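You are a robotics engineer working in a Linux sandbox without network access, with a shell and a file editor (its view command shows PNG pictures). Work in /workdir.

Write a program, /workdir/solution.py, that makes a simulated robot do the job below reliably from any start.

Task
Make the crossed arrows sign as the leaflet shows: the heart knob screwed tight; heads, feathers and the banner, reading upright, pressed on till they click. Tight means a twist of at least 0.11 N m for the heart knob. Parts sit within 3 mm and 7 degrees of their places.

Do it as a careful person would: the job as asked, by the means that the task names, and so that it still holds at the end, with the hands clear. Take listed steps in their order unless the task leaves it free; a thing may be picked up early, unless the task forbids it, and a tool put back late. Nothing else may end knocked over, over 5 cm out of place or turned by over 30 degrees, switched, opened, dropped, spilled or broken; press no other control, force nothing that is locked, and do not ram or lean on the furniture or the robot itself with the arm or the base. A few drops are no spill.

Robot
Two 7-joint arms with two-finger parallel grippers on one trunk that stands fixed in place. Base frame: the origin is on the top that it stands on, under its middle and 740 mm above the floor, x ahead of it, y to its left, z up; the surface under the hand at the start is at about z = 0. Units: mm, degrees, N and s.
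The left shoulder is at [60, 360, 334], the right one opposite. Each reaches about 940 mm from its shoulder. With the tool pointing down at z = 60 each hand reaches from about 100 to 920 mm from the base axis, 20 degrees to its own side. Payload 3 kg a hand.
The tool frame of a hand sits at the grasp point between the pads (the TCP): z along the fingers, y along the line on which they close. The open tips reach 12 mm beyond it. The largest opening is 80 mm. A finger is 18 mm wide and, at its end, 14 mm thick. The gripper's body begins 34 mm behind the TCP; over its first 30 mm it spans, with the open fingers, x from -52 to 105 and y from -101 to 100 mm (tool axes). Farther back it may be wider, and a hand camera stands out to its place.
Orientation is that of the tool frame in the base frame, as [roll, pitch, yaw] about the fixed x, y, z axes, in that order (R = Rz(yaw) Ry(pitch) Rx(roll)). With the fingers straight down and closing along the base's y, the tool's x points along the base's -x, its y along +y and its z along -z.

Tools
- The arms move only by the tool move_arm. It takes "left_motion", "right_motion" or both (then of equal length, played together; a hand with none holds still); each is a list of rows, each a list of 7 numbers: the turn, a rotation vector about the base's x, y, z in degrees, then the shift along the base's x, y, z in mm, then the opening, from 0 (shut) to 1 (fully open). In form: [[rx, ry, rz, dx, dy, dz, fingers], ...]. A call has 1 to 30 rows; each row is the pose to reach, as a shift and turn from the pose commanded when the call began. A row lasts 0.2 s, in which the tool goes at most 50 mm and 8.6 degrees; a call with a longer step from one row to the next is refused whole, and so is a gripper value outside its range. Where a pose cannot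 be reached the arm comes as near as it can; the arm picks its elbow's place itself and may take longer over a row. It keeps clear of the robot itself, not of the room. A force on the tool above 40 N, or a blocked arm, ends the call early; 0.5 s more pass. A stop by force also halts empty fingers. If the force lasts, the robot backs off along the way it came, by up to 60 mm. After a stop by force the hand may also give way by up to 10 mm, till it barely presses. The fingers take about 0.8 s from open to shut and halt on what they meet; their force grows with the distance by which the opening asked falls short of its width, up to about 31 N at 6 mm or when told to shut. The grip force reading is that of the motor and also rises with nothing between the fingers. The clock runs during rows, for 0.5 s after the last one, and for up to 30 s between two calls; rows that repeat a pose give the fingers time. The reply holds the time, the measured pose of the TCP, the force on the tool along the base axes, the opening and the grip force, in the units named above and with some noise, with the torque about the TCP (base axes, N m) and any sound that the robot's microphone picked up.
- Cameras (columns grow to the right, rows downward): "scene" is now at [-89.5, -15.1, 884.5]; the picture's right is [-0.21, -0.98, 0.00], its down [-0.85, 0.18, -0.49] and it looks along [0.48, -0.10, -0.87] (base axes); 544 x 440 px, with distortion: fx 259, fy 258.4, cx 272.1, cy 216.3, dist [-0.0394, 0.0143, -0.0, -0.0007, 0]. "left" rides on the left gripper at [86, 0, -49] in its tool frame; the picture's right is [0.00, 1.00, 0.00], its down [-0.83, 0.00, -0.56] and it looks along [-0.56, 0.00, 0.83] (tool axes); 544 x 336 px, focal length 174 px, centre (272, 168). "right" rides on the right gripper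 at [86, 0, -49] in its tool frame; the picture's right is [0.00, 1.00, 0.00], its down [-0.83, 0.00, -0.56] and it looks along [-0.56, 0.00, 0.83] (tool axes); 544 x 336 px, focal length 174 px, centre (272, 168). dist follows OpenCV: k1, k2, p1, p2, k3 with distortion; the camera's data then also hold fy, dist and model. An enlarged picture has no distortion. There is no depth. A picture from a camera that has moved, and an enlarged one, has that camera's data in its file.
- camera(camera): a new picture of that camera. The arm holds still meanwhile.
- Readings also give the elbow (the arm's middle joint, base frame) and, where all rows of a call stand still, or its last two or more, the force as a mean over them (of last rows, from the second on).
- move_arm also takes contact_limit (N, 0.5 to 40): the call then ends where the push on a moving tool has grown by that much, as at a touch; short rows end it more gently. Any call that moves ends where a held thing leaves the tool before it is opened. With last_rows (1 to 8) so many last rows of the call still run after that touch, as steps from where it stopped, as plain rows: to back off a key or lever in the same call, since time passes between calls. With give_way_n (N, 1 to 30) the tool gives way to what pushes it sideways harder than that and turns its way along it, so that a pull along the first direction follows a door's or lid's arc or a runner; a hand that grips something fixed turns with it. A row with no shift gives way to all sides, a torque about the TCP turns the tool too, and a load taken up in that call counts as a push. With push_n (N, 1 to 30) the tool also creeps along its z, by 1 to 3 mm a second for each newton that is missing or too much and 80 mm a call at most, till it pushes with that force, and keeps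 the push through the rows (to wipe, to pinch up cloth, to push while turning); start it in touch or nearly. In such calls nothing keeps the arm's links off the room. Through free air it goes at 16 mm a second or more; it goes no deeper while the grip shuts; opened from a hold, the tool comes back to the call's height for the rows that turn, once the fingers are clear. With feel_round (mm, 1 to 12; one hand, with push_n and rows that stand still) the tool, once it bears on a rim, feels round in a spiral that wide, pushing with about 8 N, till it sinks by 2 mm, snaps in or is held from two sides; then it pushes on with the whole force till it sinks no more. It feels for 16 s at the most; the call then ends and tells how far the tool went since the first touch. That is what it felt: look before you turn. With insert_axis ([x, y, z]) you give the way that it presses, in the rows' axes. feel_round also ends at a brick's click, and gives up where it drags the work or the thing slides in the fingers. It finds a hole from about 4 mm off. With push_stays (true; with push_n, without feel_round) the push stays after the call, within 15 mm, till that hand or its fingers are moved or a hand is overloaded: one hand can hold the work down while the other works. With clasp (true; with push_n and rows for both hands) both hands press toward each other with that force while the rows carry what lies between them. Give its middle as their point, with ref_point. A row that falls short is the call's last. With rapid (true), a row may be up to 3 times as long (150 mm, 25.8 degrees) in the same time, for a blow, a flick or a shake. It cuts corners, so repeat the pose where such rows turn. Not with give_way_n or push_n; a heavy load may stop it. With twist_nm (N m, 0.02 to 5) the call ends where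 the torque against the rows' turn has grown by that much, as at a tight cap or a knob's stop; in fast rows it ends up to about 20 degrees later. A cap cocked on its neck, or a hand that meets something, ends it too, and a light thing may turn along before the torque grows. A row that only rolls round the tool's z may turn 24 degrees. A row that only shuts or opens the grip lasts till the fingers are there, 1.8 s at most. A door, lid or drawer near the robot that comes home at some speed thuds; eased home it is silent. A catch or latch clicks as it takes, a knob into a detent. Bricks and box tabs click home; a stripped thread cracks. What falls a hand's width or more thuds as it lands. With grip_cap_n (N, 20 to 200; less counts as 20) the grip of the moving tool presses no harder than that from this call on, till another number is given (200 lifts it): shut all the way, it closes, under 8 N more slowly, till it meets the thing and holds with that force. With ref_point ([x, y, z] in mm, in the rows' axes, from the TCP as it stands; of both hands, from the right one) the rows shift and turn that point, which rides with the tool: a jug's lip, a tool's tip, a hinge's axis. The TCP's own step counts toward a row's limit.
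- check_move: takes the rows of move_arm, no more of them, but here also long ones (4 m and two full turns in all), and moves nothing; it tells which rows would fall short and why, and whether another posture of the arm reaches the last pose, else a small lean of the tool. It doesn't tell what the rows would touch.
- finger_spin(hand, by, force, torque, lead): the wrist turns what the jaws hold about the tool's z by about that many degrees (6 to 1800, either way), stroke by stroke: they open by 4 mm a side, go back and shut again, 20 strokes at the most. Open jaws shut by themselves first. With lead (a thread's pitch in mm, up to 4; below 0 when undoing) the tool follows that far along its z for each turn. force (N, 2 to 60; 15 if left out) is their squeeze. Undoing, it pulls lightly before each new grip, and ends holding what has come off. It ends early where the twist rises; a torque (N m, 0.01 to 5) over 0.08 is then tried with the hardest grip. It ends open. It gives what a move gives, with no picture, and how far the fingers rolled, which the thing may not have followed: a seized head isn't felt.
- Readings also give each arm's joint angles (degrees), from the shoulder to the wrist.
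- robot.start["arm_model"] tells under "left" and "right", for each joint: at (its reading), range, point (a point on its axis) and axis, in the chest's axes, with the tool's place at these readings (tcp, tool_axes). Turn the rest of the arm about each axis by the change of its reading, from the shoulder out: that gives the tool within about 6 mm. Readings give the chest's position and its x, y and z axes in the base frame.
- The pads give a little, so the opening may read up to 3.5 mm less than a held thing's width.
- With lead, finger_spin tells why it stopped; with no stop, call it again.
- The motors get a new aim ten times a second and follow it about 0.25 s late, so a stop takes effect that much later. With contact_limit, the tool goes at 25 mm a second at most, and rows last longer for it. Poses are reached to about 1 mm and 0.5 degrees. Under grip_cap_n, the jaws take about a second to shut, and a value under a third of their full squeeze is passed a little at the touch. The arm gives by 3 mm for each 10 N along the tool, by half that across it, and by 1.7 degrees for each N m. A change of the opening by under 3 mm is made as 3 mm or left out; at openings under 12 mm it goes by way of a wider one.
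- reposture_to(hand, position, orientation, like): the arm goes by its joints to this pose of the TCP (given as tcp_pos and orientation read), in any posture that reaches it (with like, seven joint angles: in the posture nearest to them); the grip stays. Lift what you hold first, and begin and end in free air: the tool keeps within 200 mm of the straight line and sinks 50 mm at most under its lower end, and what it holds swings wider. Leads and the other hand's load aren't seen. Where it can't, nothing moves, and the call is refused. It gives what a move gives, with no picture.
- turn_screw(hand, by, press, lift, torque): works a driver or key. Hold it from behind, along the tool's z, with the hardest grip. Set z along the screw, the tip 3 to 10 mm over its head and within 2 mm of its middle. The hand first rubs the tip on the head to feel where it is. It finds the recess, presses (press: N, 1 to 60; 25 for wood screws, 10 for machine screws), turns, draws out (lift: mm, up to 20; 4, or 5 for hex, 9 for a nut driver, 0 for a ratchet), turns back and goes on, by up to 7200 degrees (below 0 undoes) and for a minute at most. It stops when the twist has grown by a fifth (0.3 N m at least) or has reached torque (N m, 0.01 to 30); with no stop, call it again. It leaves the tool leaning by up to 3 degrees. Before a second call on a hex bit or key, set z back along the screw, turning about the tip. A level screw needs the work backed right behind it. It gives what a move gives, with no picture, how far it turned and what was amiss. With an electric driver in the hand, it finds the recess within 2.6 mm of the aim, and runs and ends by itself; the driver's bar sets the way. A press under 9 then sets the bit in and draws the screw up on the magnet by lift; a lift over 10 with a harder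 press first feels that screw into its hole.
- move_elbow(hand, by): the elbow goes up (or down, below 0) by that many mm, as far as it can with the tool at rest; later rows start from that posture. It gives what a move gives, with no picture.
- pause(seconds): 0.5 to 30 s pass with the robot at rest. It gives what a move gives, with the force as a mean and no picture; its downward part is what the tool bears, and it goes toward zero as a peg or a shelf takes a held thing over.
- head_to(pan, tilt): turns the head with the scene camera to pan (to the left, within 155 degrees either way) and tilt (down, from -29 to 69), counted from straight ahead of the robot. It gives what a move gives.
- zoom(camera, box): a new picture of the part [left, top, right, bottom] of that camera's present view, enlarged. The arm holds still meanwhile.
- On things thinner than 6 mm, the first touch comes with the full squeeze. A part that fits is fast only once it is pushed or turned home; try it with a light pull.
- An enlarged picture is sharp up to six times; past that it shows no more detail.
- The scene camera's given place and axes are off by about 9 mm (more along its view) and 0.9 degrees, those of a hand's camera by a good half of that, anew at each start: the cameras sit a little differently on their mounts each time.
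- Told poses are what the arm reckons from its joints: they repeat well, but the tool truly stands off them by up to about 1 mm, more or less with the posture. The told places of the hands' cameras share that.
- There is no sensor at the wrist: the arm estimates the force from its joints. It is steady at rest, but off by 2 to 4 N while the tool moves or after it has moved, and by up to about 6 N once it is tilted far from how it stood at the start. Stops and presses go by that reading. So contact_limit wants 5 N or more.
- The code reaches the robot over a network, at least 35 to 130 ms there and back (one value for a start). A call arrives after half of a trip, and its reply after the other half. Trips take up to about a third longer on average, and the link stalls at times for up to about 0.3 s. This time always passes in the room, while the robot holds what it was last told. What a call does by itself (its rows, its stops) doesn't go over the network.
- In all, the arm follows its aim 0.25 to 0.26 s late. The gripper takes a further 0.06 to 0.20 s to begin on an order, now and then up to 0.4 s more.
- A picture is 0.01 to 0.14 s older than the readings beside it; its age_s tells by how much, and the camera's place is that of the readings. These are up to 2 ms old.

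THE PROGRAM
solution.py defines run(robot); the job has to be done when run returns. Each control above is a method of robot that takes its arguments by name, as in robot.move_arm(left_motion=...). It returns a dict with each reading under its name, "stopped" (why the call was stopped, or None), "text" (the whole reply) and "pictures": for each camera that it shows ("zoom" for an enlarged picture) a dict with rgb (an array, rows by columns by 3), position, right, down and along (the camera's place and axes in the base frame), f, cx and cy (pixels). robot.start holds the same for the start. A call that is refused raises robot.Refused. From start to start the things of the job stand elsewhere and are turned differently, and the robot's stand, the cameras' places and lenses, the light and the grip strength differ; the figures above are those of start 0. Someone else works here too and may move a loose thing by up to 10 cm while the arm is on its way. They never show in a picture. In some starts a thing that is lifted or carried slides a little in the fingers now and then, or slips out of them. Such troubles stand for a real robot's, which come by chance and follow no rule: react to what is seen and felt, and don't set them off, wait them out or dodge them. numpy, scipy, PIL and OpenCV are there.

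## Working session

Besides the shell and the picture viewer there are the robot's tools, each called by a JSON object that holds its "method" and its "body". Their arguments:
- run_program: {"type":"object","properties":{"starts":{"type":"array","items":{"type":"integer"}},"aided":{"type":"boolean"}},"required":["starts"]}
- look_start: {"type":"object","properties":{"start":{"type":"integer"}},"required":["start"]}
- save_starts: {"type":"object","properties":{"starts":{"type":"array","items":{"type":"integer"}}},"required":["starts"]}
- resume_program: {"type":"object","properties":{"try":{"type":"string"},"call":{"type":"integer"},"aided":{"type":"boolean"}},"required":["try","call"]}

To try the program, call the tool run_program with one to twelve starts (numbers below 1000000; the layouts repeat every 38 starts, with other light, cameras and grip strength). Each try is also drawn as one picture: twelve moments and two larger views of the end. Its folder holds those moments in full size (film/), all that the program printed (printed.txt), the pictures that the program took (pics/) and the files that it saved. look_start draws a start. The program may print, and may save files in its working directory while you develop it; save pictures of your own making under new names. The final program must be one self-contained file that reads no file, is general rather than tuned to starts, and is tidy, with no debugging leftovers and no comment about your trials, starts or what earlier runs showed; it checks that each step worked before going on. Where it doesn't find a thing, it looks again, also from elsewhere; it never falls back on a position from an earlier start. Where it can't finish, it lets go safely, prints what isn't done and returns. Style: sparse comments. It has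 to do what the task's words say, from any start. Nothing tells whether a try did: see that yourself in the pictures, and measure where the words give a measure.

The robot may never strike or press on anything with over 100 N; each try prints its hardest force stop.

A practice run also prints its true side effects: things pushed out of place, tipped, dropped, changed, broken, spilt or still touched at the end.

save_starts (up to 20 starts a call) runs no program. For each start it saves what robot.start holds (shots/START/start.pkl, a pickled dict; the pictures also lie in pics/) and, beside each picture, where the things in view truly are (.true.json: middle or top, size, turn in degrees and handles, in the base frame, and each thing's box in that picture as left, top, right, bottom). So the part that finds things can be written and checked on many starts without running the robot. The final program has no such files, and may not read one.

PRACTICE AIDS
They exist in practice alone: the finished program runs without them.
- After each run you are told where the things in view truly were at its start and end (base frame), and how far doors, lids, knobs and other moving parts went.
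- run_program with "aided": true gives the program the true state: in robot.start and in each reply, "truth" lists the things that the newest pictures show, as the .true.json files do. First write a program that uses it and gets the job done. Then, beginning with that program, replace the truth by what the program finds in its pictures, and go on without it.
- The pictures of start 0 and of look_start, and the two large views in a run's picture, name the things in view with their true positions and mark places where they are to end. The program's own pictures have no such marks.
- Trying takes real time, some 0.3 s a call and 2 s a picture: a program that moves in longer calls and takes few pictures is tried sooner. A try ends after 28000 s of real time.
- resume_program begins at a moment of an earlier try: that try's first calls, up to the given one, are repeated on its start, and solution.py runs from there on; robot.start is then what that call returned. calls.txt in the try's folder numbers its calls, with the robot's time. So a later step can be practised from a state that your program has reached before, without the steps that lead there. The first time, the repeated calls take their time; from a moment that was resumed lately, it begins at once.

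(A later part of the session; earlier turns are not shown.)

```bash
cd /workdir; sed -n 400,760p dev/src/h_job.py
```

```text
        """Checks by eye that the part sits in its place. A shaft is done once it lies flat there."""
        views = [arm.picture(), arm.picture(apply(part.pose, part.shape.corners * 1.3))]
        self.sign.seen_closely = self.refine(self.sign, views)
        there = self.refine(part, views, (1.5, 1.5, 1, 0.5, 1, 2)) and part.in_place(part.pose)
        if not there and not part.done:
            part.pose, part.placed, part.seen_closely = flat(part.pose), False, False
            raise Trouble(f'the {part.name} does not sit right')
        if part.shape in SHAFTS:
            part.done = part.pose[2, 3] < self.height(part) + 3 and abs(part.pose[2, 0]) < 0.025
        if part.done:
            part.pose = flat(part.pose if there else part.goal(), self.height(part))

    def press(self, part):
        """Presses a part that stands in its place home with the shut fingertips."""
        hands = {(arm, yaw): tool(part.spot, 0, part.shape.slabs[0][2] + 12, yaw) for arm in self.arms for yaw in range(0, 360, 30)}
        costs = {key: key[0].ease(part.pose @ T, *key[0].ascent(part.pose @ T, LOOK)) + key[0].handicap + part.doubts[key]
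                 for key, T in hands.items()}
        key = min(costs, key=costs.get)
        if costs[key] < np.inf:
            arm, local = key[0], hands[key]
            if not arm.calibrated:
                return self.calibrate(arm)
            part.doubts[key] += 2
            self.approach(arm, part.pose @ local)
            if not self.refine(self.sign, [arm.picture()]):
                return self.search(self.sign)
            self.confirm(arm, part)
            T, clicks = flat(part.pose, self.height(part)) @ local, arm.clicks
            arm.grip(0)
            arm.go(raised(T, 18))
            arm.lower(raised(T, -0.5))
            arm.push(10 if part.shape in SHAFTS else 32, 3)
            proud = arm.pose[2, 3] - T[2, 3]
            print('    press', proud, arm.force)  # DEBUG
            part.done = part.shape not in SHAFTS and (arm.clicks > clicks or proud < 0.3)
            arm.unload()
            arm.go(raised(T, 15), speed=15)
            arm.rise(T[2, 3] + LOOK)
            self.confirm(arm, part)
        if not part.done:
            part.placed = part.shape not in SHAFTS or sum(part.doubts.values()) < 3
            raise Trouble(f'the {part.name} is not pressed home')

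    def knob_height(self, arm, knob):
        """Measures how the knob stands on the stud."""
        centred = frame(*self.sign.pose[:2, 3], ON_STUD)
        views = [arm.picture(apply(centred, KNOB.corners * 1.5))]
        T, score = fit(KNOB, self.match(knob, KNOB, centred, views, 0.2)[0], views, (2, 2, 4, 0.3, 0.3, 4), self.cover(knob), 3)
        print('    on stud', xyz(inv(self.sign.pose) @ T), round(score, 2))  # DEBUG
        if score < 0.7 or not knob.in_place(T):
            knob.placed = knob.seen_closely = knob.done
            raise Trouble('the knob is not on the stud')
        knob.pose = flat(T, HOME if knob.done else ON_STUD)
        return T[2, 3]

    def seize(self, knob, angle):
        """Grips the knob on its stud, ready to turn it by this angle or a share of it, which it returns.

        Returns nothing if something else had to be done first.
        """
        def cost(arm, i, turn):
            T = knob.pose @ knob.grips[i].pose
            ease = arm.thread([*arm.ascent(T, LOOK)[::-1], *self.spin(T, turn)], None, 22)[0]
            return ease + angle / turn + arm.handicap + knob.doubts[arm, i]

        mounting = [i for i, grip in enumerate(knob.grips) if grip.mounts]
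        costs = {way: cost(*way) for way in itertools.product(self.arms, mounting, angle / np.arange(1, 2 + abs(angle) // 70))}
        arm, i, turn = min(costs, key=costs.get)
        if costs[arm, i, turn] == np.inf:
            raise Trouble('the knob is out of reach')
        if not arm.calibrated:
            return self.calibrate(arm)
        knob.doubts[arm, i] += 2.5
        grip, before = knob.grips[i], knob.pose
        self.approach(arm, *self.spin(knob.pose @ grip.pose, turn))
        if not self.refine(self.sign, [arm.picture()]):
            return self.search(self.sign)
        self.knob_height(arm, knob)
        if apart(before, knob.pose)[1] > 20:
            return None
        arm.grip(70)
        arm.go(raised(knob.pose @ grip.pose, 30))
        if arm.lower(knob.pose @ grip.pose, 1.5) > 2:
            raise Trouble('something is in the way beside the knob')
        self.clasp(arm, knob, grip)
        return turn

    def spin(self, T, angle):
        return [about(T, self.knob.pose[:2, 3], turn) for turn in np.linspace(0, angle, int(abs(angle) / 31) + 2)]

    def turn_sign(self, goal):
        """Turns the whole sign to this heading by its tight knob, just clear of the table so that the knob takes no twist."""
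        sign, knob = self.sign, self.knob
        for _ in range(5):
            if not sign.seen_closely:
                self.search(sign)
            angle = wrap(goal - heading(sign.pose))
            if abs(angle) < 15:
                return knob.doubts.clear()
            turn = self.seize(knob, angle)
            if not turn:
                continue
            arm, sign.seen_closely = self.held[0], False
            twist = heading(inv(sign.pose) @ knob.pose)  # DEBUG
            before, poses = arm.pose, self.spin(raised(arm.aim, 6), turn)
            while len(poses) > 1 and arm.thread(poses, arm.joints, 25)[1] is None:
                poses.pop()
            try:
                arm.follow(poses, 12)
                print('   lifted', arm.force, arm.pose[2, 3] - before[2, 3], arm.width, len(poses))  # DEBUG
                arm.lower(at_height(arm.aim, before[2, 3]), 1.5)
            finally:
                self.put(sign, flat(arm.pose @ inv(before) @ sign.pose))
            self.let_go(20)
            expected = sign.pose  # DEBUG
            self.observe(arm, sign)
            print('   turned', round(angle), round(turn), sign.seen_closely, xyz(inv(expected) @ sign.pose), 'knob was %.1f' % twist)  # DEBUG

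    def screw(self, knob):
        """Turns the held knob home, stroke by stroke, bearing down so that the sign stays put."""
        arm, push, twists = self.held[0], 10, self.twists

        def rising():
            twists.append(arm.moment[2])
            last = twists[-2:] - np.median(twists)
            return last[-1] > 0.26 or last.mean() > 0.17 or arm.pose[2, 3] < 52

        tight = len(twists) > 1 and self.resists(arm)
        for _ in range(40):
            push = min(20, push + 4 * (self.track(arm, knob) > 5))
            if tight:
                break
            poses = self.stroke(arm, knob, arm.aim, arm.joints)
            if not poses:
                self.regrip(arm, knob)
                poses = self.stroke(arm, knob, arm.aim, arm.joints)
            try:
                stopped = arm.follow([arm.aim, *poses], 8, rising, push)
                print('    turn', len(poses), np.round(np.array(twists[-len(poses) - 1:]) * 100), arm.force, arm.joints.round())  # DEBUG
                tight = stopped and self.resists(arm)
            except Trouble:
                pass
        else:
            raise Trouble('the knob does not get tight')
        self.let_go(20)
        self.sign.seen_closely = self.refine(self.sign, [arm.picture()])
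        if self.knob_height(arm, knob) > HOME + 1.5:
            raise Trouble('the knob is not yet down')
        knob.pose, knob.done = at_height(knob.pose, HOME), True
        knob.doubts.clear()

    def stroke(self, arm, knob, T, start):
        """The poses through which the hand can turn the knob from T. They lie close where the heart stands upright."""
        T, turned = tool(*T[:3, 3], heading(T) + 180), heading(inv(self.sign.pose) @ knob.pose)
        angles = sorted((turned - mark) % 360 for mark in (-1, 4, *range(45, 360, 45)))
        poses = [T] + [about(T, knob.pose[:2, 3], -angle) for angle in angles if 3 < angle < 290]
        return next((poses[1:n] for n in range(len(poses), 1, -1) if arm.thread(poses[:n], start, 8)[0] < np.inf), [])

    def resists(self, arm):
        """Turns the held knob on by a few degrees, till it is plain whether it takes a firm twist."""
        twists, idle, axis = [], np.median(self.twists), (arm.pose @ self.in_hand)[:2, 3]

        def firm():
            return len(twists) > 2 and np.mean(twists[-3:]) > TIGHT

        def plain():
            twists.append(arm.moment[2] - idle)
            return firm() or len(twists) > 2 and np.mean(twists) < 0.13

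        arm.follow([about(arm.aim, axis, -angle) for angle in (2, 4, 6, 9, 12, 15)], 8, plain, 15)
        print('    twist', np.round(np.array(twists) * 100), arm.force, arm.width)  # DEBUG
        return firm()

    def track(self, arm, knob):
        """Finds the sign under the held knob; returns how far it has turned along."""
        self.check_grip()
        held, view = arm.pose @ self.in_hand, arm.picture()
        held, before = frame(*held[:2, 3], ON_STUD, heading(held)), frame(*held[:2, 3], 0, heading(self.sign.pose))
        shafts = [(part.shape, part.colour, part.seat) for part in self.parts if part.shape in SHAFTS]
        self.put(self.sign, sign_turn(before, [view], shafts, (-100, 12)))
        knob.pose = held
        if not self.refine(self.sign, [view], reach=6.0) or arm.pose[2, 3] < 52:
            self.sign.seen_closely = False
            raise Trouble('the sign is not under the knob as it should be')
        knob.pose = held
        print('    track', xyz(inv(self.sign.pose) @ held)[[0, 1, 5]], 'along %.1f' % heading(inv(self.sign.pose) @ before))  # DEBUG
        return heading(inv(self.sign.pose) @ before)

    def regrip(self, arm, knob):
        """Lets go of the knob, turns the hand back and grips it again."""
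        arm.unload()
        knob.pose, self.held = at_height(knob.pose, ON_STUD), None
        arm.chain.load()
        arm.grip(78)
        options = []
        for grip in (grip for grip in knob.grips if grip.mounts):
            T = knob.pose @ grip.pose
            back = (heading(T) - heading(arm.pose) + 45) % 360 - 45
            shares = np.linspace(0, 1, int(abs(back) / 70) + 2)[1:]
            way = [between(arm.pose, about(T, T[:2, 3], -back), share) for share in shares]
            way = [about(W, W[:2, 3], back * share) for W, share in zip(way, shares)]
            cost, run = arm.thread(way, arm.joints, 13)
            if run:
                options.append((len(self.stroke(arm, knob, T, run[-1])), -cost, grip, way))
        length, _, grip, way = max(options, key=lambda option: option[:2], default=(0, 0, None, None))
        if not length:
            raise Trouble('the knob cannot be turned from here')
        if arm.follow(way, 13):
            raise Trouble('the hand met something beside the knob')
        seen, score = fit(KNOB, knob.pose, [arm.picture(apply(knob.pose, KNOB.corners * 1.4))], (2, 2, 3, 0.1, 0.1, 5), reach=4)
        print('      knob', xyz(inv(knob.pose) @ seen), round(score, 2))  # DEBUG
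        if score < 0.6:
            raise Trouble('the knob is not where it was left')
        if norm((seen - knob.pose)[:2, 3]) > 2.5 or abs(heading(inv(knob.pose) @ seen)) > 4:
            knob.pose = frame(*seen[:2, 3], ON_STUD, heading(seen))
            arm.go(knob.pose @ grip.pose, speed=8)
        self.clasp(arm, knob, grip)

    # The whole.

    def advance(self, part):
        """Does the next thing that the part needs."""
        if not self.sign.seen_closely:
            vantages = [] if self.sign.pose is None else self.vantages(self.sign.pose[:2, 3], 190)
            if vantages and not vantages[0][0].calibrated:
                return self.calibrate(vantages[0][0])
            return self.search(self.sign)
        if self.facing is None:
            self.facing = heading(self.sign.pose)
        if part.pose is None:
            return self.search(part)
        if part.placed:
            return self.seize(part, -90) and self.screw(part) if part is self.knob else self.press(part)
        angle = self.knob.done and not part.pose[2, 3] and self.easing(part)
        if angle:
            self.sign.doubts[part] += 0.5
            return self.turn_sign(heading(self.sign.pose) + angle)
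        seats = self.seat_costs(part, part.goal())
        stuck = sum(part.doubts[arm] for arm in self.arms) > 2 + 2 * part.doubts['nudges']
        way = None if stuck else self.plan(part, seats)
        if way is None:
            if not part.seen_closely:
                return self.search(part)
            if min(seats.values()) == np.inf:
                raise Trouble(f'the seat of the {part.name} is out of reach')
            return self.nudge(part)
        arm, i, like, spot = way
        if not arm.calibrated:
            return self.calibrate(arm)
        T = arm.above(levelled(part.pose) @ part.grips[i].pose, LOOK)
        before, shape, known = part.pose, part.shape, part.seen_closely
        if not known or max(apart(arm.pose, T)) > 30 or np.abs(arm.joints - like).max() > 50:
            part.doubts[arm, i] += 4
            self.use(arm).travel(T, like)
            astray = strides(like[None], arm.joints)[0, 0] > 50
            part.doubts[arm, i] -= 2 if astray else 4
            if not self.observe(arm, part):
                return self.search(part)
            if not known or astray or part.placed or part.shape is not shape or max(apart(before, part.pose)) > 8:
                return
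        self.take(arm, part, i)
        if part.fallen and spot is None:
            return self.roll_upright()
        self.lift()
        if spot is None:
            self.sign.doubts[part, arm, i] += 2.5
            self.attach()
        else:
            part.relays += 1
            self.lay(itertools.chain([spot], itertools.islice(self.spots(part, arm, part.grips[i], spot, seats), 3)))

    def put_down(self):
        arm, part, grip = self.held
        arm.rise(CARRY + grip.pose[2, 3], 8)
        self.lay(itertools.islice(self.spots(part, arm, grip, arm.pose @ self.in_hand), 40))

    def aloft(self):
        arm, part, grip = self.held
        return arm.width > 5 and arm.pose[2, 3] > grip.pose[2, 3] + 5 and not part.placed

    def recover(self):
        """Frees the hands after a step went wrong: what is held is laid on bare table, or else set down where it is."""
        for _ in range(3):
            if self.held and self.aloft():
                self.attempt(self.put_down)
        if self.held:
            arm, _, grip = self.held
            if self.aloft():
                self.attempt(arm.lower, at_height(arm.pose, grip.pose[2, 3]))
            self.let_go()
        for arm in self.arms:
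            if arm.pose[2, 3] < LOOK:
                arm.unload()
                arm.rise(LOOK + 14, 10)

    def attempt(self, step, *arguments):
        """Runs a step. False if it went wrong."""
        try:
            step(*arguments)
        except Exception as trouble:
            print(f'Setback: {trouble}.')
            print('      at', self.robot.n, [f'{f.name}:{f.lineno}' for f in _tb.extract_tb(trouble.__traceback__)][1:])  # DEBUG
            return False
        return True

    def complete(self, part):
        """Works on a part till it is on; gives up after several setbacks."""
        setbacks = 0
        part.done or print('==', part.name, 'call', self.robot.n)  # DEBUG
        for _ in range(60):
            if part.done or setbacks > 11:
                break
            if not self.attempt(self.advance, part):
                setbacks += 1
                self.attempt(self.recover)
        return part.done

    def review(self):
        """Looks the sign over from up to three sides; what is not seen in its place counts as not done."""
        unseen = [part for part in self.parts if part.done and part.shape not in SHAFTS]
        for arm in self.tour(self.sign):
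            if self.observe(arm, self.sign):
                unseen = [part for part in unseen if not self.sits(arm, part)]
            if not unseen:
                break
        for part in unseen:
            part.done = False

    def sits(self, arm, part):
        view = arm.picture(apply(part.pose, part.shape.corners * 1.3))
        T, score = fit(part.shape, part.pose, [view], (1.5, 1.5, 1, 0.5, 1, 2), self.cover(part), 4)
        print('   review', part.name, xyz(inv(part.goal()) @ T), round(score, 2))  # DEBUG
        return score > 0.55 and part.in_place(T)

    def work(self):
        self.attempt(self.survey, [self.sign, *self.parts])
        for _ in range(2):
            if not all(self.complete(part) or part.placed for part in self.parts):
                break
            for _ in range(3):
                if self.knob.done and abs(wrap(heading(self.sign.pose) - self.facing)) > 25 and not self.attempt(self.turn_sign, self.facing):
                    self.attempt(self.recover)
            if self.attempt(self.review) and all(part.done for part in self.parts):
                break

    def withdraw(self):
        self.attempt(self.recover)
        for arm in sorted(self.arms, key=lambda arm: np.allclose(arm.joints, arm.parked, atol=1)):
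            self.attempt(arm.park)


def run(robot):
    job = Job(robot)
    job.work()
    job.withdraw()
    undone = [part.name for part in job.parts if not part.done]
    print(f'Not done: {", ".join(undone)}.' if undone else 'The sign is finished.')
```

```bash
cd /workdir; cat dev/src/e_arm.py dev/src/f_drive.py
```

```text
# ---------------------------------------------------------------- arms

LINKS = [(0, 333, 0), (0, 0, -90), (0, 316, 90), (82.5, 0, 90), (-82.5, 384, -90), (0, 0, 90), (88, 0, 90)]
SENSE = {'right': np.array([1, 1, 1, -1, 1, -1, 1]), 'left': np.array([-1, 1, -1, -1, -1, -1, -1])}
ZERO = {'right': np.array([0, 0, 0, 0, 0, 180, 45]), 'left': np.array([0, 0, 0, 0, 0, 180, -45])}
# Spheres that cover an arm: link (7 is the tool, 8 its fingers, 9 its load), centre, radius.
BALLS = np.array([
    (0, -1, -30, 0, 56), (0, -2, -76, -14, 53), (0, -9, -9, -109, 54), (0, -1, -2, -171, 57),
    (1, -4, 0, 31, 58), (1, 2, -8, 80, 48), (1, 0, -110, 0, 56), (1, 0, -170, 0, 56),
    (2, 0, 0, -60, 52), (2, 0, 0, -100, 58), (2, 80, 60, 0, 52), (2, 86, 21, 3, 57),
    (3, 0, 0, 20, 52), (3, 0, 0, 65, 55), (3, -80, 95, 0, 54), (3, -80, 62, -5, 50),
    (4, -2, -3, -219, 54), (4, -1, 44, -180, 41), (4, 0, 77, -128, 29), (4, -2, 78, -76, 38), (4, -3, 77, -3, 47), (4, -2, 45, -1, 49),
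    (5, 2, 1, 3, 48), (5, 86, 38, 0, 41), (5, 87, -14, -1, 44), (6, 3, -1, 75, 47), (6, 35, 33, 83, 20),
    (7, 0, -79, -50, 27), (7, 2, -76, -101, 26), (7, 2, 80, -53, 26), (7, 2, 81, -97, 24),
    *[(7, 0, y, z, 22) for y in (-42, 0, 42) for z in (-56, -95)],
    (7, 91, 0, -72, 24), (7, 55, 0, -85, 18), (7, -33, -2, -58, 25),
    *[(8, 0, y, z, 12) for y in (-36, 36) for z in (1, -22)], *[(9, 0, 0, 0, 0)] * 3], float)
BALL_LINK = BALLS[:, 0].astype(int)
MAST = np.array([(0, 0, 15, 52), (35, 0, 40, 36), (35, 0, 90, 36), *[(5 - 0.13 * z, 0, z, 38) for z in range(100, 950, 50)]])


def gaps(a, b):
    """The least gap between two sets of spheres, for each posture."""
    return (norm(a[..., :, None, :3] - b[..., None, :, :3], axis=-1) - a[..., :, None, 3] - b[..., None, :, 3]).min((-1, -2))


class Room:
    """The bare table, the walls, and the foot of the leaflets that lean toward the one ahead. Unseen, they count as near."""
    CELL, LEFT = 4.0, 620
    GRID = lattice((-40, -1000), (800, 640), CELL)

    def __init__(self):
        self.table = np.zeros(self.GRID.shape[:2], bool)
        self.wall, self.foot = 670.0, np.full(self.GRID.shape[1], 450.0)

    def cells(self, x, y):
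        return tuple(np.round((value - origin) / self.CELL).astype(int).clip(0, size - 1)
                     for value, origin, size in zip((x, y), self.GRID[0, 0], self.table.shape))

    def bare(self, points):
        return self.table[self.cells(points[..., 0], points[..., 1])]

    def note(self, points, bare):
        self.table[self.cells(points[..., 0], points[..., 1])] = bare

    def survey(self, views, doubt=30):
        self.table = sample(views, self.GRID)[0][..., TABLE] > 0.5
        far = (ndimage.binary_opening(self.table, np.ones((4, 4))) * self.GRID[..., 0]).max(0)
        if (far > 400).any():
            wall = np.percentile(far[far > 400], 85)
            far = ndimage.median_filter(np.where(far > 400, far, wall), 13)
            self.wall, self.foot = wall - doubt - 10, ndimage.minimum_filter(far, int(2 * doubt / self.CELL)) - doubt

    def update(self, view):
        """Takes in a calibrated picture: the foot gives way as far as bare table is seen, also beyond a narrow part."""
        found, seen = sample([view], self.GRID, 0.5)
        self.table[seen] = found[seen, TABLE] > 0.5
        beyond, bare = self.GRID[..., 0] > self.foot, seen & self.table
        bare |= ndimage.binary_closing(ndimage.binary_opening(bare, np.ones((2, 6))), np.ones((10, 1)))
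        self.foot += self.CELL * (np.cumprod(~beyond | bare, 0) * beyond).sum(0)
        self.foot = ndimage.grey_closing(self.foot, 25)
        self.wall = max(self.wall, ndimage.minimum_filter(self.foot, 25).max() - 35)

    def vacate(self, points):
        """Notes that no leaflet stands at these points."""
        np.maximum.at(self.foot, self.cells(*points.T[:2])[1], points[:, 0])

    def clearance(self, balls):
        x, y, z, r = np.moveaxis(balls, -1, 0)
        gap = np.minimum(self.wall - x, self.LEFT - y)
        for side in (0, -10, 10, -20, 20, -35, 35, -55, 55):
            ramp = np.maximum(0.89 * (self.foot[self.cells(x, y + side)[1]] - x) + 0.45 * z, z - 275)
            gap = np.minimum(gap, np.hypot(np.maximum(ramp, 0), side) if side else ramp)
        return (gap - r).min(-1)


class Chain:
    """Kinematics and clearances of one arm."""

    def __init__(self, side, start, room):
        model, chest = start['arm_model'][side], np.array(start['chest position'], float)
        self.side, self.room = side, room
        self.shoulder = np.array(model['point'][0]) + chest
        self.low, self.high = np.array(model['range'], float).T
        self.flange = np.eye(4)
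        tcp = np.eye(4)
        tcp[:3, :3], tcp[:3, 3] = np.transpose(model['tool_axes']), np.array(model['tcp']) + chest
        self.flange = inv(self.frames(model['at'])[0, 6]) @ tcp
        foot = [(25, -5, 35, 60), (0, 1, 0, 71), (6, 7, 59, 67), (5, 6, 122, 69), (-78, 0, 46, 69), (-50, 56, 0, 43), (-52, -50, -2, 38)]
        self.foot = np.array(foot) + (*self.shoulder[:2], 0, 0)
        self.spheres, self.laden = BALLS[:, 1:].copy(), False

    def load(self, shape=None, in_hand=None):
        self.spheres[-3:], self.laden = 0, bool(shape) and shape.radius > 60
        if shape:
            reach = np.array([shape.low[0] + 16, 0, shape.high[0] - 16])
            self.spheres[-3:] = np.c_[apply(in_hand, np.c_[reach, [0] * 3, [7] * 3]), [shape.high[1] + 4] * 3]

    def frames(self, joints):
        q = np.radians(np.atleast_2d(joints) * SENSE[self.side] + ZERO[self.side])
        T, out = frame(*self.shoulder[:2], self.shoulder[2] - LINKS[0][1]), []
        for angle, (a, d, alpha) in zip(q.T, LINKS):
            turn = np.tile(frame(z=d), (len(q), 1, 1))
            turn[:, 0, 0] = turn[:, 1, 1] = np.cos(angle)
            turn[:, 1, 0], turn[:, 0, 1] = np.sin(angle), -np.sin(angle)
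            T = T @ frame(a, roll=alpha) @ turn
            out.append(T)
        return np.stack(out + [T @ self.flange], 1)

    def solve(self, T, step=9.0):
        """All postures for a tool pose, about step degrees apart."""
        x7, y7, z7, p7 = (T @ inv(self.flange))[:3].T
        outward = p7 - self.shoulder
        q7 = np.radians(wrap(np.degrees(np.arctan2(-outward @ y7, outward @ x7)) + np.arange(0, 360, step / 12)))
        x6 = np.outer(np.cos(q7), x7) - np.outer(np.sin(q7), y7)
        z6 = np.outer(np.sin(q7), x7) + np.outer(np.cos(q7), y7)
        reach = p7 - 88 * x6 - self.shoulder
        L, v = norm(reach, axis=1), unit(reach)
        a, b, da, db = np.hypot(316, 82.5), np.hypot(384, 82.5), np.arctan2(82.5, 316), np.arctan2(82.5, 384)
        found = []
        with np.errstate(invalid='ignore', divide='ignore'):
            q4 = np.arccos((a * a + b * b - L * L) / (2 * a * b)) - np.pi - da - db
            g = np.arccos((b * b + L * L - a * a) / (2 * b * L)) + db
            vx, vz = (v * x6).sum(1), v @ z7
            for wrist in (1, -1):
                t = np.arctan2(vx, vz) + wrist * np.arccos(np.cos(g) / np.hypot(vx, vz))
                z5 = np.cos(t)[:, None] * z7 + np.sin(t)[:, None] * x6
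                x4 = unit(z5 * np.cos(g)[:, None] - v)
                q5 = np.arctan2((z6 * x4).sum(1), (z6 * np.cross(x4, z5)).sum(1))
                x3 = x4 * np.cos(q4)[:, None] - z5 * np.sin(q4)[:, None]
                z3 = x4 * np.sin(q4)[:, None] + z5 * np.cos(q4)[:, None]
                for shoulder in (1, -1):
                    q1 = np.arctan2(shoulder * z3[:, 1], shoulder * z3[:, 0])
                    q2 = shoulder * np.arccos(z3[:, 2].clip(-1, 1))
                    z2 = np.c_[-np.sin(q1), np.cos(q1), 0 * q1]
                    q3 = np.arctan2((x3 * z2).sum(1), (x3 * np.cross(z2, z3)).sum(1))
                    found.append(np.c_[q1, q2, q3, q4, q5, (np.pi - t + 0.5) % (2 * np.pi) - 0.5, q7])
        q = (np.degrees(np.vstack(found)) - ZERO[self.side]) * SENSE[self.side]
        q = q[((q > self.low + 1) & (q < self.high - 1)).all(1)]
        along = np.cumsum(np.abs(np.diff(q, axis=0, prepend=q[:1])).max(1).clip(0, step))
        return q[np.unique(along // step, return_index=True)[1]]

    def balls(self, joints):
        F = self.frames(joints)[:, np.minimum(BALL_LINK, 7)]
        centres = np.einsum('nkij,kj->nki', F[..., :3, :3], self.spheres[:, :3]) + F[..., :3, 3]
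        return np.concatenate([centres, np.broadcast_to(self.spheres[:, 3:], centres.shape[:2] + (1,))], -1)

    def clearances(self, joints, other):
        """Per posture: the gaps to the robot itself and to the room, and the height of the arm above its fingers."""
        balls = self.balls(joints)
        outer, body = balls[:, BALL_LINK >= 2], balls[:, (BALL_LINK >= 2) & (BALL_LINK < 9)]
        outer[:, -3:, 2] = outer[:, -3:, 2].clip(70)
        own = np.min([gaps(body, np.vstack([self.foot, other])) - 27, gaps(body, other[-6:]) - 41, gaps(body, MAST) + 10,
                      gaps(balls[:, 17:-3], balls[:, :8]) - 27, gaps(balls[:, BALL_LINK >= 7], balls[:, 14:22]),
                      gaps(balls[:, -3:], np.vstack([self.foot, MAST])) + 4, 0.6 * (gaps(balls[:, 16:22], other[4:8]) - 135)], 0)
        height = (balls[..., 2] - balls[..., 3] + 50 * (BALL_LINK >= 8))[:, BALL_LINK >= 2].min(1)
        return own, self.room.clearance(outer), height

    def dexterity(self, joints):
        """The Jacobian's least singular value. Where it is small, the force reading is wild."""
        F = self.frames(joints)
        axes, levers = F[:, :7, :3, 2], F[:, 7:, :3, 3] - F[:, :7, :3, 3]
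        return np.linalg.svd(np.dstack([np.cross(axes, levers) / 300, axes]), compute_uv=False)[:, -1]

    def strain(self, joints, other):
        """How awkward each posture is; infinite where it collides."""
        own, room, height = self.clearances(joints, other)
        room = np.minimum(room, height + 4)
        slack = np.minimum(joints - self.low, self.high - joints)
        cost = (np.maximum(0, 1 - slack / 20) ** 2).sum(1) * 3 + ((joints[:, [2, 4]] / 90) ** 2).sum(1) * 0.5
        cost += np.maximum(0, 1 - own / 25) ** 2 * 4 + 0.8 * np.maximum(0, 6 - own) + np.maximum(0, 1 - room / 30) ** 2 * 4
        cost += np.maximum(0, 1 - joints[:, 3] / 50) ** 2 * 10 + np.clip((0.13 - self.dexterity(joints)) / 0.05, 0, 1.3) ** 2 * 5
        elbow_out = np.sin(np.radians(joints[:, 2])) * np.sign(joints[:, 1])
        cost += 4 * np.clip((elbow_out - 0.8) / 0.12, 0, 1) * np.clip((joints[:, 3] - 158) / 4, 0, 1)
        return np.where((own > -2) & (room > 8), cost, np.inf)


GIVE = 0.3  # mm for each newton along the tool


def strides(a, b, laden=False):
    """The largest change of a joint between each posture of a and each of b.

    The last joint counts little unless it swings a long load; so do the first and third where they cancel out.
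    """
    a, b = a[:, None], np.atleast_2d(b)
    change = np.abs(a - b)
    shoulder, net = change[..., [0, 2]].max(2), np.abs(a[..., 0] + a[..., 2] - b[:, 0] - b[:, 2])
    shoulder = net.clip(shoulder * np.minimum(1, 0.2 + (np.abs(a[..., 1]) + np.abs(b[:, 1])) / 15), shoulder)
    return np.maximum(shoulder, (change * (0, 1, 0, 1, 1, 1, 0.7 if laden else 0.125)).max(2))


def between(A, B, share):
    T = A @ twist(untwist(inv(A) @ B) * share)
    T[:3, 3] = A[:3, 3] + share * (B[:3, 3] - A[:3, 3])
    return T


class Arm:
    """Moves one arm and takes its pictures. pose is where the hand is, aim where it was last told to be."""

    def __init__(self, robot, side, room, home):
        self.robot, self.side, self.home, self.other = robot, side, home, None
        self.chain = Chain(side, robot.start, room)
        self.base = self.chain.shoulder[:2]
        self.mount, self.calibrated, self.handicap = np.eye(4), False, 2.0
        self.opening, self.clicks = 80.0, 0
        self.dice, self.refused = np.random.default_rng(0), np.zeros((0, 7))
        self.read(robot.start)
        self.aim, self.parked, self.table, self.lens = self.pose, self.joints, None, None

    def read(self, reply):
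        self.pose = frame(*reply[self.side + '_tcp_pos'], *reply[self.side + '_orientation'][::-1])
        self.joints = np.array(reply[self.side + '_joint angles'], float)
        self.force = np.array(reply[self.side + '_wrist_force'], float)
        self.moment = np.array(reply[self.side + '_moment'], float)
        self.width = reply[self.side + '_width']

    def call(self, name, aim, **arguments):
        """Makes a call that is meant to end at aim; returns why it was stopped, if it was."""
        reply = getattr(self.robot, name)(**arguments)
        self.read(reply)
        self.other.read(reply)
        self.clicks += any(sound in str(reply.get('heard')) for sound in ('snap', 'click'))
        aim = at_height(aim, self.pose[2, 3])
        self.aim = raised(aim if max(apart(aim, self.pose)) < 1.3 else self.pose, -GIVE * self.force[2] * (self.force[2] > 6))
        return reply['stopped']

    # Postures.

    def obstacle(self):
        """The other arm, which stays parked while this one works."""
        return np.vstack([self.other.chain.balls(self.other.parked)[0], self.other.chain.foot])

    def postures(self, T, near=None, stride=45):
        joints = self.chain.solve(T, min(9, stride / 5))
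        joints = joints[(np.abs(joints[:, None] - self.refused).max(2) > 6).all(1)]
        if near is not None:
            joints = joints[(strides(joints, near, self.chain.laden) < stride).any(1)]
        cost = self.chain.strain(joints, self.obstacle()) if len(joints) else np.zeros(0)
        return joints[cost < np.inf], cost[cost < np.inf]

    def thread(self, poses, start=None, stride=42):
        """The easiest run of postures through the poses, and its cost; infinite if there is none."""
        layers, before, total = [], start, np.zeros(1)
        for T in poses:
            joints, strain = self.postures(T, before, stride)
            if not len(joints):
                return np.inf, None
            step = np.zeros((len(joints), 1)) if before is None else strides(joints, before, self.chain.laden) / stride
            sums = np.where(step < 1, total + step ** 2, np.inf)
            layers.append((joints, sums.argmin(1)))
            before, total = joints, sums.min(1) + strain
        run, index = [], total.argmin()
        for joints, parents in layers[::-1]:
            run.insert(0, joints[index])
            index = parents[index]
        return total.min() / len(poses), run

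    def ease(self, *poses):
        return self.thread(poses)[0]

    def above(self, T, dz):
        """The pose dz higher. Close to either arm's base it also lies further out, where the hand has room."""
        outward = min(T[:2, 3] - self.base, T[:2, 3] - self.other.base, key=norm)
        shift = max(0, 215 - norm(outward)) * np.clip((T[2, 3] + dz - 40) / 55, 0, 1)
        return frame(*unit(outward) * shift, dz) @ T

    def ascent(self, T, dz):
        return [self.above(T, step) for step in (28, 52) if step < dz - 10] + [self.above(T, dz)]

    def course(self, lift, last, start=None):
        """The easiest postures through the poses of lift, a level arc round the arm's base, and the last poses."""
        A, B = lift[-1], last[0]
        ends = np.array([A[:2, 3], B[:2, 3]]) - self.base
        radii, bearings = norm(ends, axis=1), np.degrees(np.arctan2(ends[:, 1], ends[:, 0]))
        turn, best = heading(B @ inv(A)), (np.inf, None)
        for middle, spin in itertools.product((radii.mean(), 320, 420), (turn, turn - np.copysign(360, turn))):
            length = np.abs(radii - middle).sum() + np.radians(np.ptp(bearings)) * middle
            shares = np.linspace(0, 1, int(max(length / 35, abs(spin) / 15)) + 2)[1:-1]
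            way = [frame(yaw=spin * t) @ A for t in shares]
            for T, t in zip(way, shares):
                radius = np.interp(t, (0, 0.35, 0.65, 1), (radii[0], middle, middle, radii[1]))
                T[:3, 3] = apply(frame(*self.base, yaw=np.interp(t, (0, 1), bearings)), (radius, 0, max(A[2, 3], B[2, 3])))
            cost, run = self.thread([*lift, *way, *last], start)
            best = min(best, (cost + len(way) / 25, run), key=first)
            if best[0] < 2:
                break
        return best

    # Straight moves of the tool.

    def rows(self, poses):
        turns = Rotation.from_matrix([T[:3, :3] @ self.aim[:3, :3].T for T in poses]).as_rotvec(degrees=True)
        for before, turn in zip(turns, turns[1:]):
            turn[:] = min(turn, turn - 360 * unit(turn), key=lambda option: norm(option - before))
        shifts = [T[:3, 3] - self.aim[:3, 3] for T in poses]
        return {self.side + '_motion': np.c_[turns, shifts, np.full(len(poses), self.opening / 80)].tolist()}

    def steps(self, way, speed, spin):
        """Cuts a way into calls, each a list of poses that starts and ends gently."""
        way = [self.aim, *way]
        marks = np.cumsum([0] + [max(mm / speed, degrees / spin, 1e-6) for mm, degrees in map(apart, way, way[1:])])
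        cuts, calls = np.linspace(0, marks[-1], int(marks[-1] // 20) + 2), []
        for a, b in zip(cuts, cuts[1:]):
            pace = np.r_[0.5, np.ones(int(b - a)), 0.5] if b - a > 1 else np.ones(1)
            index = np.interp(a + (b - a) * np.cumsum(pace) / pace.sum(), marks, np.arange(len(way)))
            calls.append([between(way[int(i)], way[int(i) + 1], i % 1) for i in index.clip(0, len(way) - 1 - 1e-9)])
        return calls

    def can_follow(self, *way):
        """Whether the arm can be left to pick its own postures along the way."""
        try:
            return self.joints[3] < 163 and 'would fall short' not in self.robot.check_move(**self.rows(way))['text']
        except self.robot.Refused:
            return False

    def glide(self, *way, speed=30.0, **options):
        """Follows straight lines through the poses, speed mm to a row; returns why it was stopped, if it was."""
        if self.can_follow(*way):
            stops = (self.call('move_arm', poses[-1], **self.rows(poses), **options) for poses in self.steps(way, speed, 7))
            stopped = next(filter(None, stops), None)
            if "robot's body" not in str(stopped) and (stopped or max(apart(self.aim, way[-1])) < 3.5):
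                return stopped
            way = way[-1:]
        return self.inch(way, min(3 * speed, 20), options.get('contact_limit', np.inf))

    def inch(self, way, size, contact_limit=np.inf):
        poses, force = sum(self.steps(way, size, size / 2), []), self.force[2]
        return self.follow(poses, 6 + 0.7 * size, lambda: self.force[2] - force > contact_limit)

    def follow(self, poses, stride, enough=bool, push=0.0):
        """Passes through the poses by short joint moves, in postures that the arm would not pick itself."""
        poses = list(poses)
        for _ in range(8):
            runs = (self.thread(poses, self.joints, stride * slack)[1] for slack in (1, 1.5, 2.2))
            try:
                for like in next(filter(None, runs), ()):
                    stopped = self.reposture(at_height(poses[0], self.pose[2, 3] - GIVE * push) if push else poses[0], like)
                    if stopped or enough():
                        return stopped or 'touch'
                    poses.pop(0)
            except self.robot.Refused:
                continue
            break
        if poses:
            raise Trouble(f'the {self.side} arm cannot move that way')

    def go(self, *way, speed=30.0):
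        """A move through free air that has to arrive."""
        stopped = self.glide(*way, speed=speed)
        if not stopped and max(apart(self.pose, way[-1])) > 1.3:
            stopped = self.glide(way[-1], speed=speed)
        if stopped or max(apart(self.pose, way[-1])) > 2:
            raise Trouble(f'the {self.side} hand did not arrive ({stopped or "out of reach"})')

    def rise(self, height, speed=30.0):
        """Lifts the hand; where the arm can't go straight up, it also moves outward or leans on the way."""
        start = self.aim
        outward = unit(np.r_[start[:2, 3] - self.base, 0])

        def way(mm, degrees):
            swerve = np.r_[outward * mm @ start[:3, :3], np.cross((0, 0, degrees), outward) @ start[:3, :3]]
            return [T @ twist(swerve * min(1, (T - start)[2, 3] / 50)) for T in self.ascent(start, height - start[2, 3])]

        if start[2, 3] < height - 5:
            ways = [way(*swerve) for swerve in ((0, 0), (35, 0), (0, -10), (0, 10), (70, 0), (0, -20), (0, 20))]
            found = next((way for way in ways if self.thread(way, self.joints, 30)[1]), None)
            if found or self.can_follow(*ways[0]):
                self.go(*found or ways[0], speed=speed)
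            else:
                self.wriggle(height)

    def wriggle(self, height):
        """Works the hand upward out of a tight spot by small joint moves."""
        for _ in range(15):
            joints = (self.joints + self.dice.normal(0, 3, (800, 7))).clip(self.chain.low + 1, self.chain.high - 1)
            shift = self.chain.frames(joints)[:, 7, :3, 3] - self.pose[:3, 3]
            room = np.min(self.chain.clearances(joints, self.obstacle()), 0)
            gain = shift[:, 2].clip(max=22) - 0.6 * norm(shift[:, :2], axis=1) + 1.5 * room.clip(max=15)
            try:
                self.swing(joints[gain.argmax()], 0)
            except self.robot.Refused:
                continue
            print('   wriggled', xyz(self.pose), room[gain.argmax()])  # DEBUG
            if self.pose[2, 3] > height - 5:
                return
        raise Trouble(f'the {self.side} hand cannot rise')

    def lower(self, goal, speed=1.0):
        """Creeps to the pose; returns how far above it the hand met something."""
        if self.glide(goal, speed=speed, contact_limit=8) and self.force[2] < 6:
            self.glide(goal, speed=speed, contact_limit=8)
        return self.pose[2, 3] - goal[2, 3]

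    def push(self, force, seconds=2.0):
        """Bears down with this force; by small steps and only till a click where the arm has to be led."""
        if self.can_follow(raised(self.aim, -GIVE * force)):
            return self.call('move_arm', self.aim, **self.rows([self.aim] * int(5 * seconds)), push_n=force)
        clicks, poses = self.clicks, [raised(self.aim, -depth) for depth in np.arange(1.5, GIVE * force + 6, 1.5)]
        return self.follow(poses, 4, lambda: self.clicks > clicks or self.force[2] > force - 3)

    def unload(self):
        """Eases off a push, so that the hand stays where it is when it lets go."""
        for _ in range(2):
            if self.force[2] > 6:
                self.glide(at_height(self.aim, self.pose[2, 3]), speed=2)

    def grip(self, opening):
        self.opening = float(np.clip(opening, 0, 80))
        self.call('move_arm', self.aim, **self.rows([self.aim] * 2))

    # Moves by the joints.

    def reposture(self, T, like):
        angles = Rotation.from_matrix(T[:3, :3]).as_euler('xyz', degrees=True)
        try:
            return self.call('reposture_to', T, hand=self.side, position=T[:3, 3].tolist(), orientation=angles.tolist(), like=like.tolist())
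        except self.robot.Refused:
            self.refused = np.vstack([self.refused[-60:], like])
            raise

    def route(self, goal, margin):
        """Postures to pass through so that straight joint moves stay clear; None if none are found."""
        start, other = self.joints, self.obstacle()
        least = np.minimum((margin, 15, 115), np.min(self.chain.clearances(np.array([start, goal]), other), 1) - 2)

        def clear(a, b):
            joints = np.linspace(a, b, int(np.abs(b - a).max() / 4) + 3)
            return (self.chain.frames(joints)[:, 7, 2, 3].min() > 88
                    and (np.min(self.chain.clearances(joints, other), 1) > least).all())

        if clear(start, goal):
            return [goal]
        for scatter, count in itertools.product((15, 30, 50), (1, 2)):
            middles = np.linspace(start, goal, count + 2)[1:-1]
            vias = (middles + self.dice.normal(0, scatter, (60, 1, 7))).clip(self.chain.low + 5, self.chain.high - 5)
            for via in sorted(vias, key=lambda via: norm(via - middles)):
                if all(map(clear, [start, *via], [*via, goal])):
                    return [*via, goal]
        return None

    def swing(self, goal, depth=3):
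        """A straight joint move, in pieces along which the tool strays little."""
        path = self.chain.frames(np.linspace(self.joints, goal, 11))[:, 7]
        ends = path[[0, -1], :3, 3]
        stray = norm(path[:, :3, 3] - np.linspace(*ends, 11), axis=1).max()
        if depth and (stray > 150 or path[:, 2, 3].min() < ends[:, 2].min() - 35):
            self.swing((self.joints + goal) / 2, depth - 1)
            return self.swing(goal, depth - 1)
        stopped = self.reposture(path[-1], goal)
        if stopped:
            raise Trouble(f'the {self.side} arm was stopped ({stopped})')

    def travel(self, goal, like=None):
        """Takes the hand to a pose in free air by its joints, in an easy posture."""
        self.rise(100)
        joints, cost = self.postures(goal)
        cost = cost + norm(joints - self.joints, axis=1) / 200 if like is None else norm(joints - like, axis=1) / 20 + cost / 4
        for margin in (10, 20, 35, 10, 20):
            if not np.isfinite(cost).any():
                break
            choice = joints[cost.argmin()]
            cost[norm(joints - choice, axis=1) < 1.2 * margin] = np.inf
            try:
                for posture in self.route(choice, margin) or ():
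                    self.swing(posture)
            except self.robot.Refused:
                continue
            if max(apart(self.pose, goal)) < 5:
                return
        raise Trouble(f'the {self.side} arm found no way')

    def carry(self, *last):
        """Takes the load, low and level, to the first of these poses in a posture that suits the others. False if it can't."""
        mm, degrees = apart(self.pose, last[0])
        if mm < 40 and degrees < 20 and self.can_follow(*last):
            self.go(last[0])
            return True
        for _ in range(6):
            run = self.course([self.pose], last, self.joints)[1]
            if run is None:
                break
            run = run[1:len(run) - len(last) + 1]
            try:
                while run:
                    count = next((n for n in range(min(len(run), 6), 1, -1) if self.keeps_level(run[n - 1])), 1)
                    self.swing_level(run[count - 1])
                    run = run[count:]
                return True
            except self.robot.Refused:
                continue
        return False

    def hoist(self, *last):
        """Like carry, but higher up and by any way that is clear."""
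        high = self.above(last[0], 55)
        run = self.thread([high, *last])[1]
        if run:
            self.rise(high[2, 3])
            self.travel(high, run[0])
            self.go(last[0])
        return bool(run)

    def keeps_level(self, goal):
        joints = np.linspace(self.joints, goal, 15)
        path = self.chain.frames(joints)[:, 7]
        sag = path[:, 2, 3] - path[[0, -1], 2, 3].min()
        clear = np.min(self.chain.clearances(joints, self.obstacle())) > 8
        return clear and -3 < sag.min() and sag.max() < 20 and np.ptp(path[:, 2, 2]) < 0.002

    def swing_level(self, goal, depth=3):
        if depth and np.abs(goal - self.joints).max() > 13 and not self.keeps_level(goal):
            middle = (self.joints + goal) / 2
            A, M, B = self.chain.frames([self.joints, middle, goal])[:, 7]
            T = between(A, B, 0.5)
            joints = self.chain.solve(about(T, T[:2, 3], heading(M @ inv(T))), 1.5)
            joints = joints[np.abs(joints - middle).max(1) < 0.3 * np.abs(goal - self.joints).max()]
            if len(joints):
                self.swing_level(joints[norm(joints - middle, axis=1).argmin()], depth - 1)
                return self.swing_level(goal, depth - 1)
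        self.swing(goal)

    def park(self):
        if max(apart(self.pose, self.home)) > 10:
            self.travel(self.home)
        self.parked = self.joints

    def picture(self, points=None):
        """The hand camera's whole picture, or the enlarged part of it that holds these points."""
        hand = (self.pose, self.width)
        if points is None:
            self.lens = View(self.robot.camera(camera=self.side)['pictures'][self.side], self.table, self.mount, hand)
            self.lens_offset, self.table = inv(self.pose) @ self.lens.told, self.lens.table
            if self.calibrated:
                self.chain.room.update(self.lens)
            return self.lens
        self.lens.told = self.pose @ self.lens_offset
        self.lens.place(self.mount)
        return View(enlarged(self.robot, self.side, self.lens, points), self.table, self.mount, hand)


def enlarged(robot, camera, whole, points):
    pixels = whole.project(np.asarray(points, float)).clip(0, whole.size)
    low, high = pixels.min(0), pixels.max(0)
    half = whole.size / 2 * np.clip(((high - low + 8) / whole.size).max(), 1 / 6, 1)
    middle = ((low + high) / 2).clip(half, whole.size - half)
    corners = np.r_[np.floor(middle - half), np.ceil(middle + half)].clip(0, np.tile(whole.size, 2))
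    return robot.zoom(camera=camera, box=[int(c) for c in corners])['pictures']['zoom']
```

```bash
cd /workdir; cat runs/044_start1033/printed.txt | cut -c1-250; ls runs/044_start1033/pics | grep png | wc -l; ls runs/044_start1033; cat dev/x10.py; cat dev/x8.py; cat dev/mk.sh dev/final.sh
```

```text
Setback: the right hand did not arrive (stopped in row 6 (right hand): the held thing left the tool; the commanded pose is now the measured one).
Setback: the heart knob is nowhere to be seen.
Setback: the heart knob is nowhere to be seen.
Setback: the heart knob is nowhere to be seen.
Setback: the heart knob is nowhere to be seen.
Setback: the heart knob is nowhere to be seen.
Setback: the heart knob is nowhere to be seen.
Setback: the heart knob is nowhere to be seen.
Setback: the heart knob is nowhere to be seen.
Setback: the heart knob is nowhere to be seen.
Setback: the heart knob is nowhere to be seen.
Setback: the heart knob is nowhere to be seen.
Not done: heart knob, white head, brown head, white feather, brown feather, banner.
527
calls.txt
film
film.png
pics
printed.txt
solution.py


import sys as _sys, io as _io
_run = run
def run(robot):
    robot=Spy(robot); out=_sys.stdout; buf=_io.StringIO(); _sys.stdout=buf; t0=_tm.process_time()
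    try: _run(robot)
    except Exception: _tb.print_exc(limit=-4,file=buf)
    _sys.stdout=out; t=buf.getvalue(); open('trace.txt','w').write(t); print(t.splitlines()[-1][:100],'setbacks',t.count('Setback'),'calls',robot.n,'cpu %.0f'%(_tm.process_time()-t0))
    dump()
_line_up = Job.line_up; _rng = np.random.default_rng(); _dropped = set()
def line_up(self):
    arm, part, _ = self.held
    if part.name not in _dropped:
        _dropped.add(part.name)
        for _ in range(20):
            goal = part.goal() @ frame(*_rng.uniform(-45, 45, 2), 0, _rng.uniform(-25, 25))
            T = flat(goal, CARRY) @ inv(self.in_hand)
            if arm.ease(T) < 4: break
        arm.carry(T) or arm.hoist(T); arm.grip(70); arm.grip(0); print('DROP', part.name, xyz(inv(self.sign.pose) @ goal))
        arm.picture(); t = [v for k, v in self.robot.truth.items() if all(w in k for w in part.name.split())]
        print('   truth', [(v['centre'], v.get('yaw'), v.get('tilt')) for v in t])
        self.check_grip()
    return _line_up(self)
Job.line_up = line_up


import sys as _sys, io as _io
_run = run
def run(robot):
    robot=Spy(robot); out=_sys.stdout; buf=_io.StringIO(); _sys.stdout=buf; t0=_tm.process_time()
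    try: _run(robot)
    except Exception: _tb.print_exc(limit=-4,file=buf)
    _sys.stdout=out; t=buf.getvalue(); open('trace.txt','w').write(t); print(t.splitlines()[-1][:100],'setbacks',t.count('Setback'),'calls',robot.n,'cpu %.0f'%(_tm.process_time()-t0))
    dump()
#!/bin/bash
# mk.sh tail.py : solution.py = src + debug hooks + tail
cd /workdir; cat dev/src/[a-z]_*.py dev/dbg.py "$1" > solution.py; python3 -m py_compile solution.py
#!/bin/bash
# final.sh: the clean build
cd /workdir; cat dev/src/[a-z]_*.py | grep -v "# DEBUG$" > solution.py; python3 -m py_compile solution.py
python3 - <<'P'
import ast,builtins,re
src=open('/workdir/solution.py').read(); t=ast.parse(src)
stored={n.id for n in ast.walk(t) if isinstance(n,ast.Name) and isinstance(n.ctx,ast.Store)}|{n.name for n in ast.walk(t) if isinstance(n,(ast.FunctionDef,ast.ClassDef))}|{a.arg for a in ast.walk(t) if isinstance(a,ast.arg)}|{(a.asname or a.name) for n in ast.walk(t) if isinstance(n,(ast.Import,ast.ImportFrom)) for a in n.names}|{h.name for h in ast.walk(t) if isinstance(h,ast.ExceptHandler)}
loaded={n.id for n in ast.walk(t) if isinstance(n,ast.Name) and isinstance(n.ctx,ast.Load)}
attrs={n.attr for n in ast.walk(t) if isinstance(n,ast.Attribute) and isinstance(n.ctx,ast.Load)}
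print('undefined',loaded-stored-set(dir(builtins)))
print('unused',{s for s in stored if s and s not in loaded and s not in attrs}-{'run','_','__init__'})
print('unread attrs',{n.attr for n in ast.walk(t) if isinstance(n,ast.Attribute) and isinstance(n.ctx,ast.Store)}-attrs)
for f in ast.walk(t):
    if isinstance(f,ast.FunctionDef):
        s={n.id for n in ast.walk(f) if isinstance(n,ast.Name) and isinstance(n.ctx,ast.Store)}|{a.arg for a in f.args.args}; l={n.id for n in ast.walk(f) if isinstance(n,ast.Name) and isinstance(n.ctx,ast.Load)}
        if s-l-{'_','self'}: print('  local unused',f.name,s-l-{'_','self'})
L=src.splitlines(); print(len(L),'lines;',sum(len(l)>120 for l in L),'over 120;',sum(len(l)>130 for l in L),'over 130;','DEBUG' in src, len(re.findall(r'print\(',src)),'prints')
P
```

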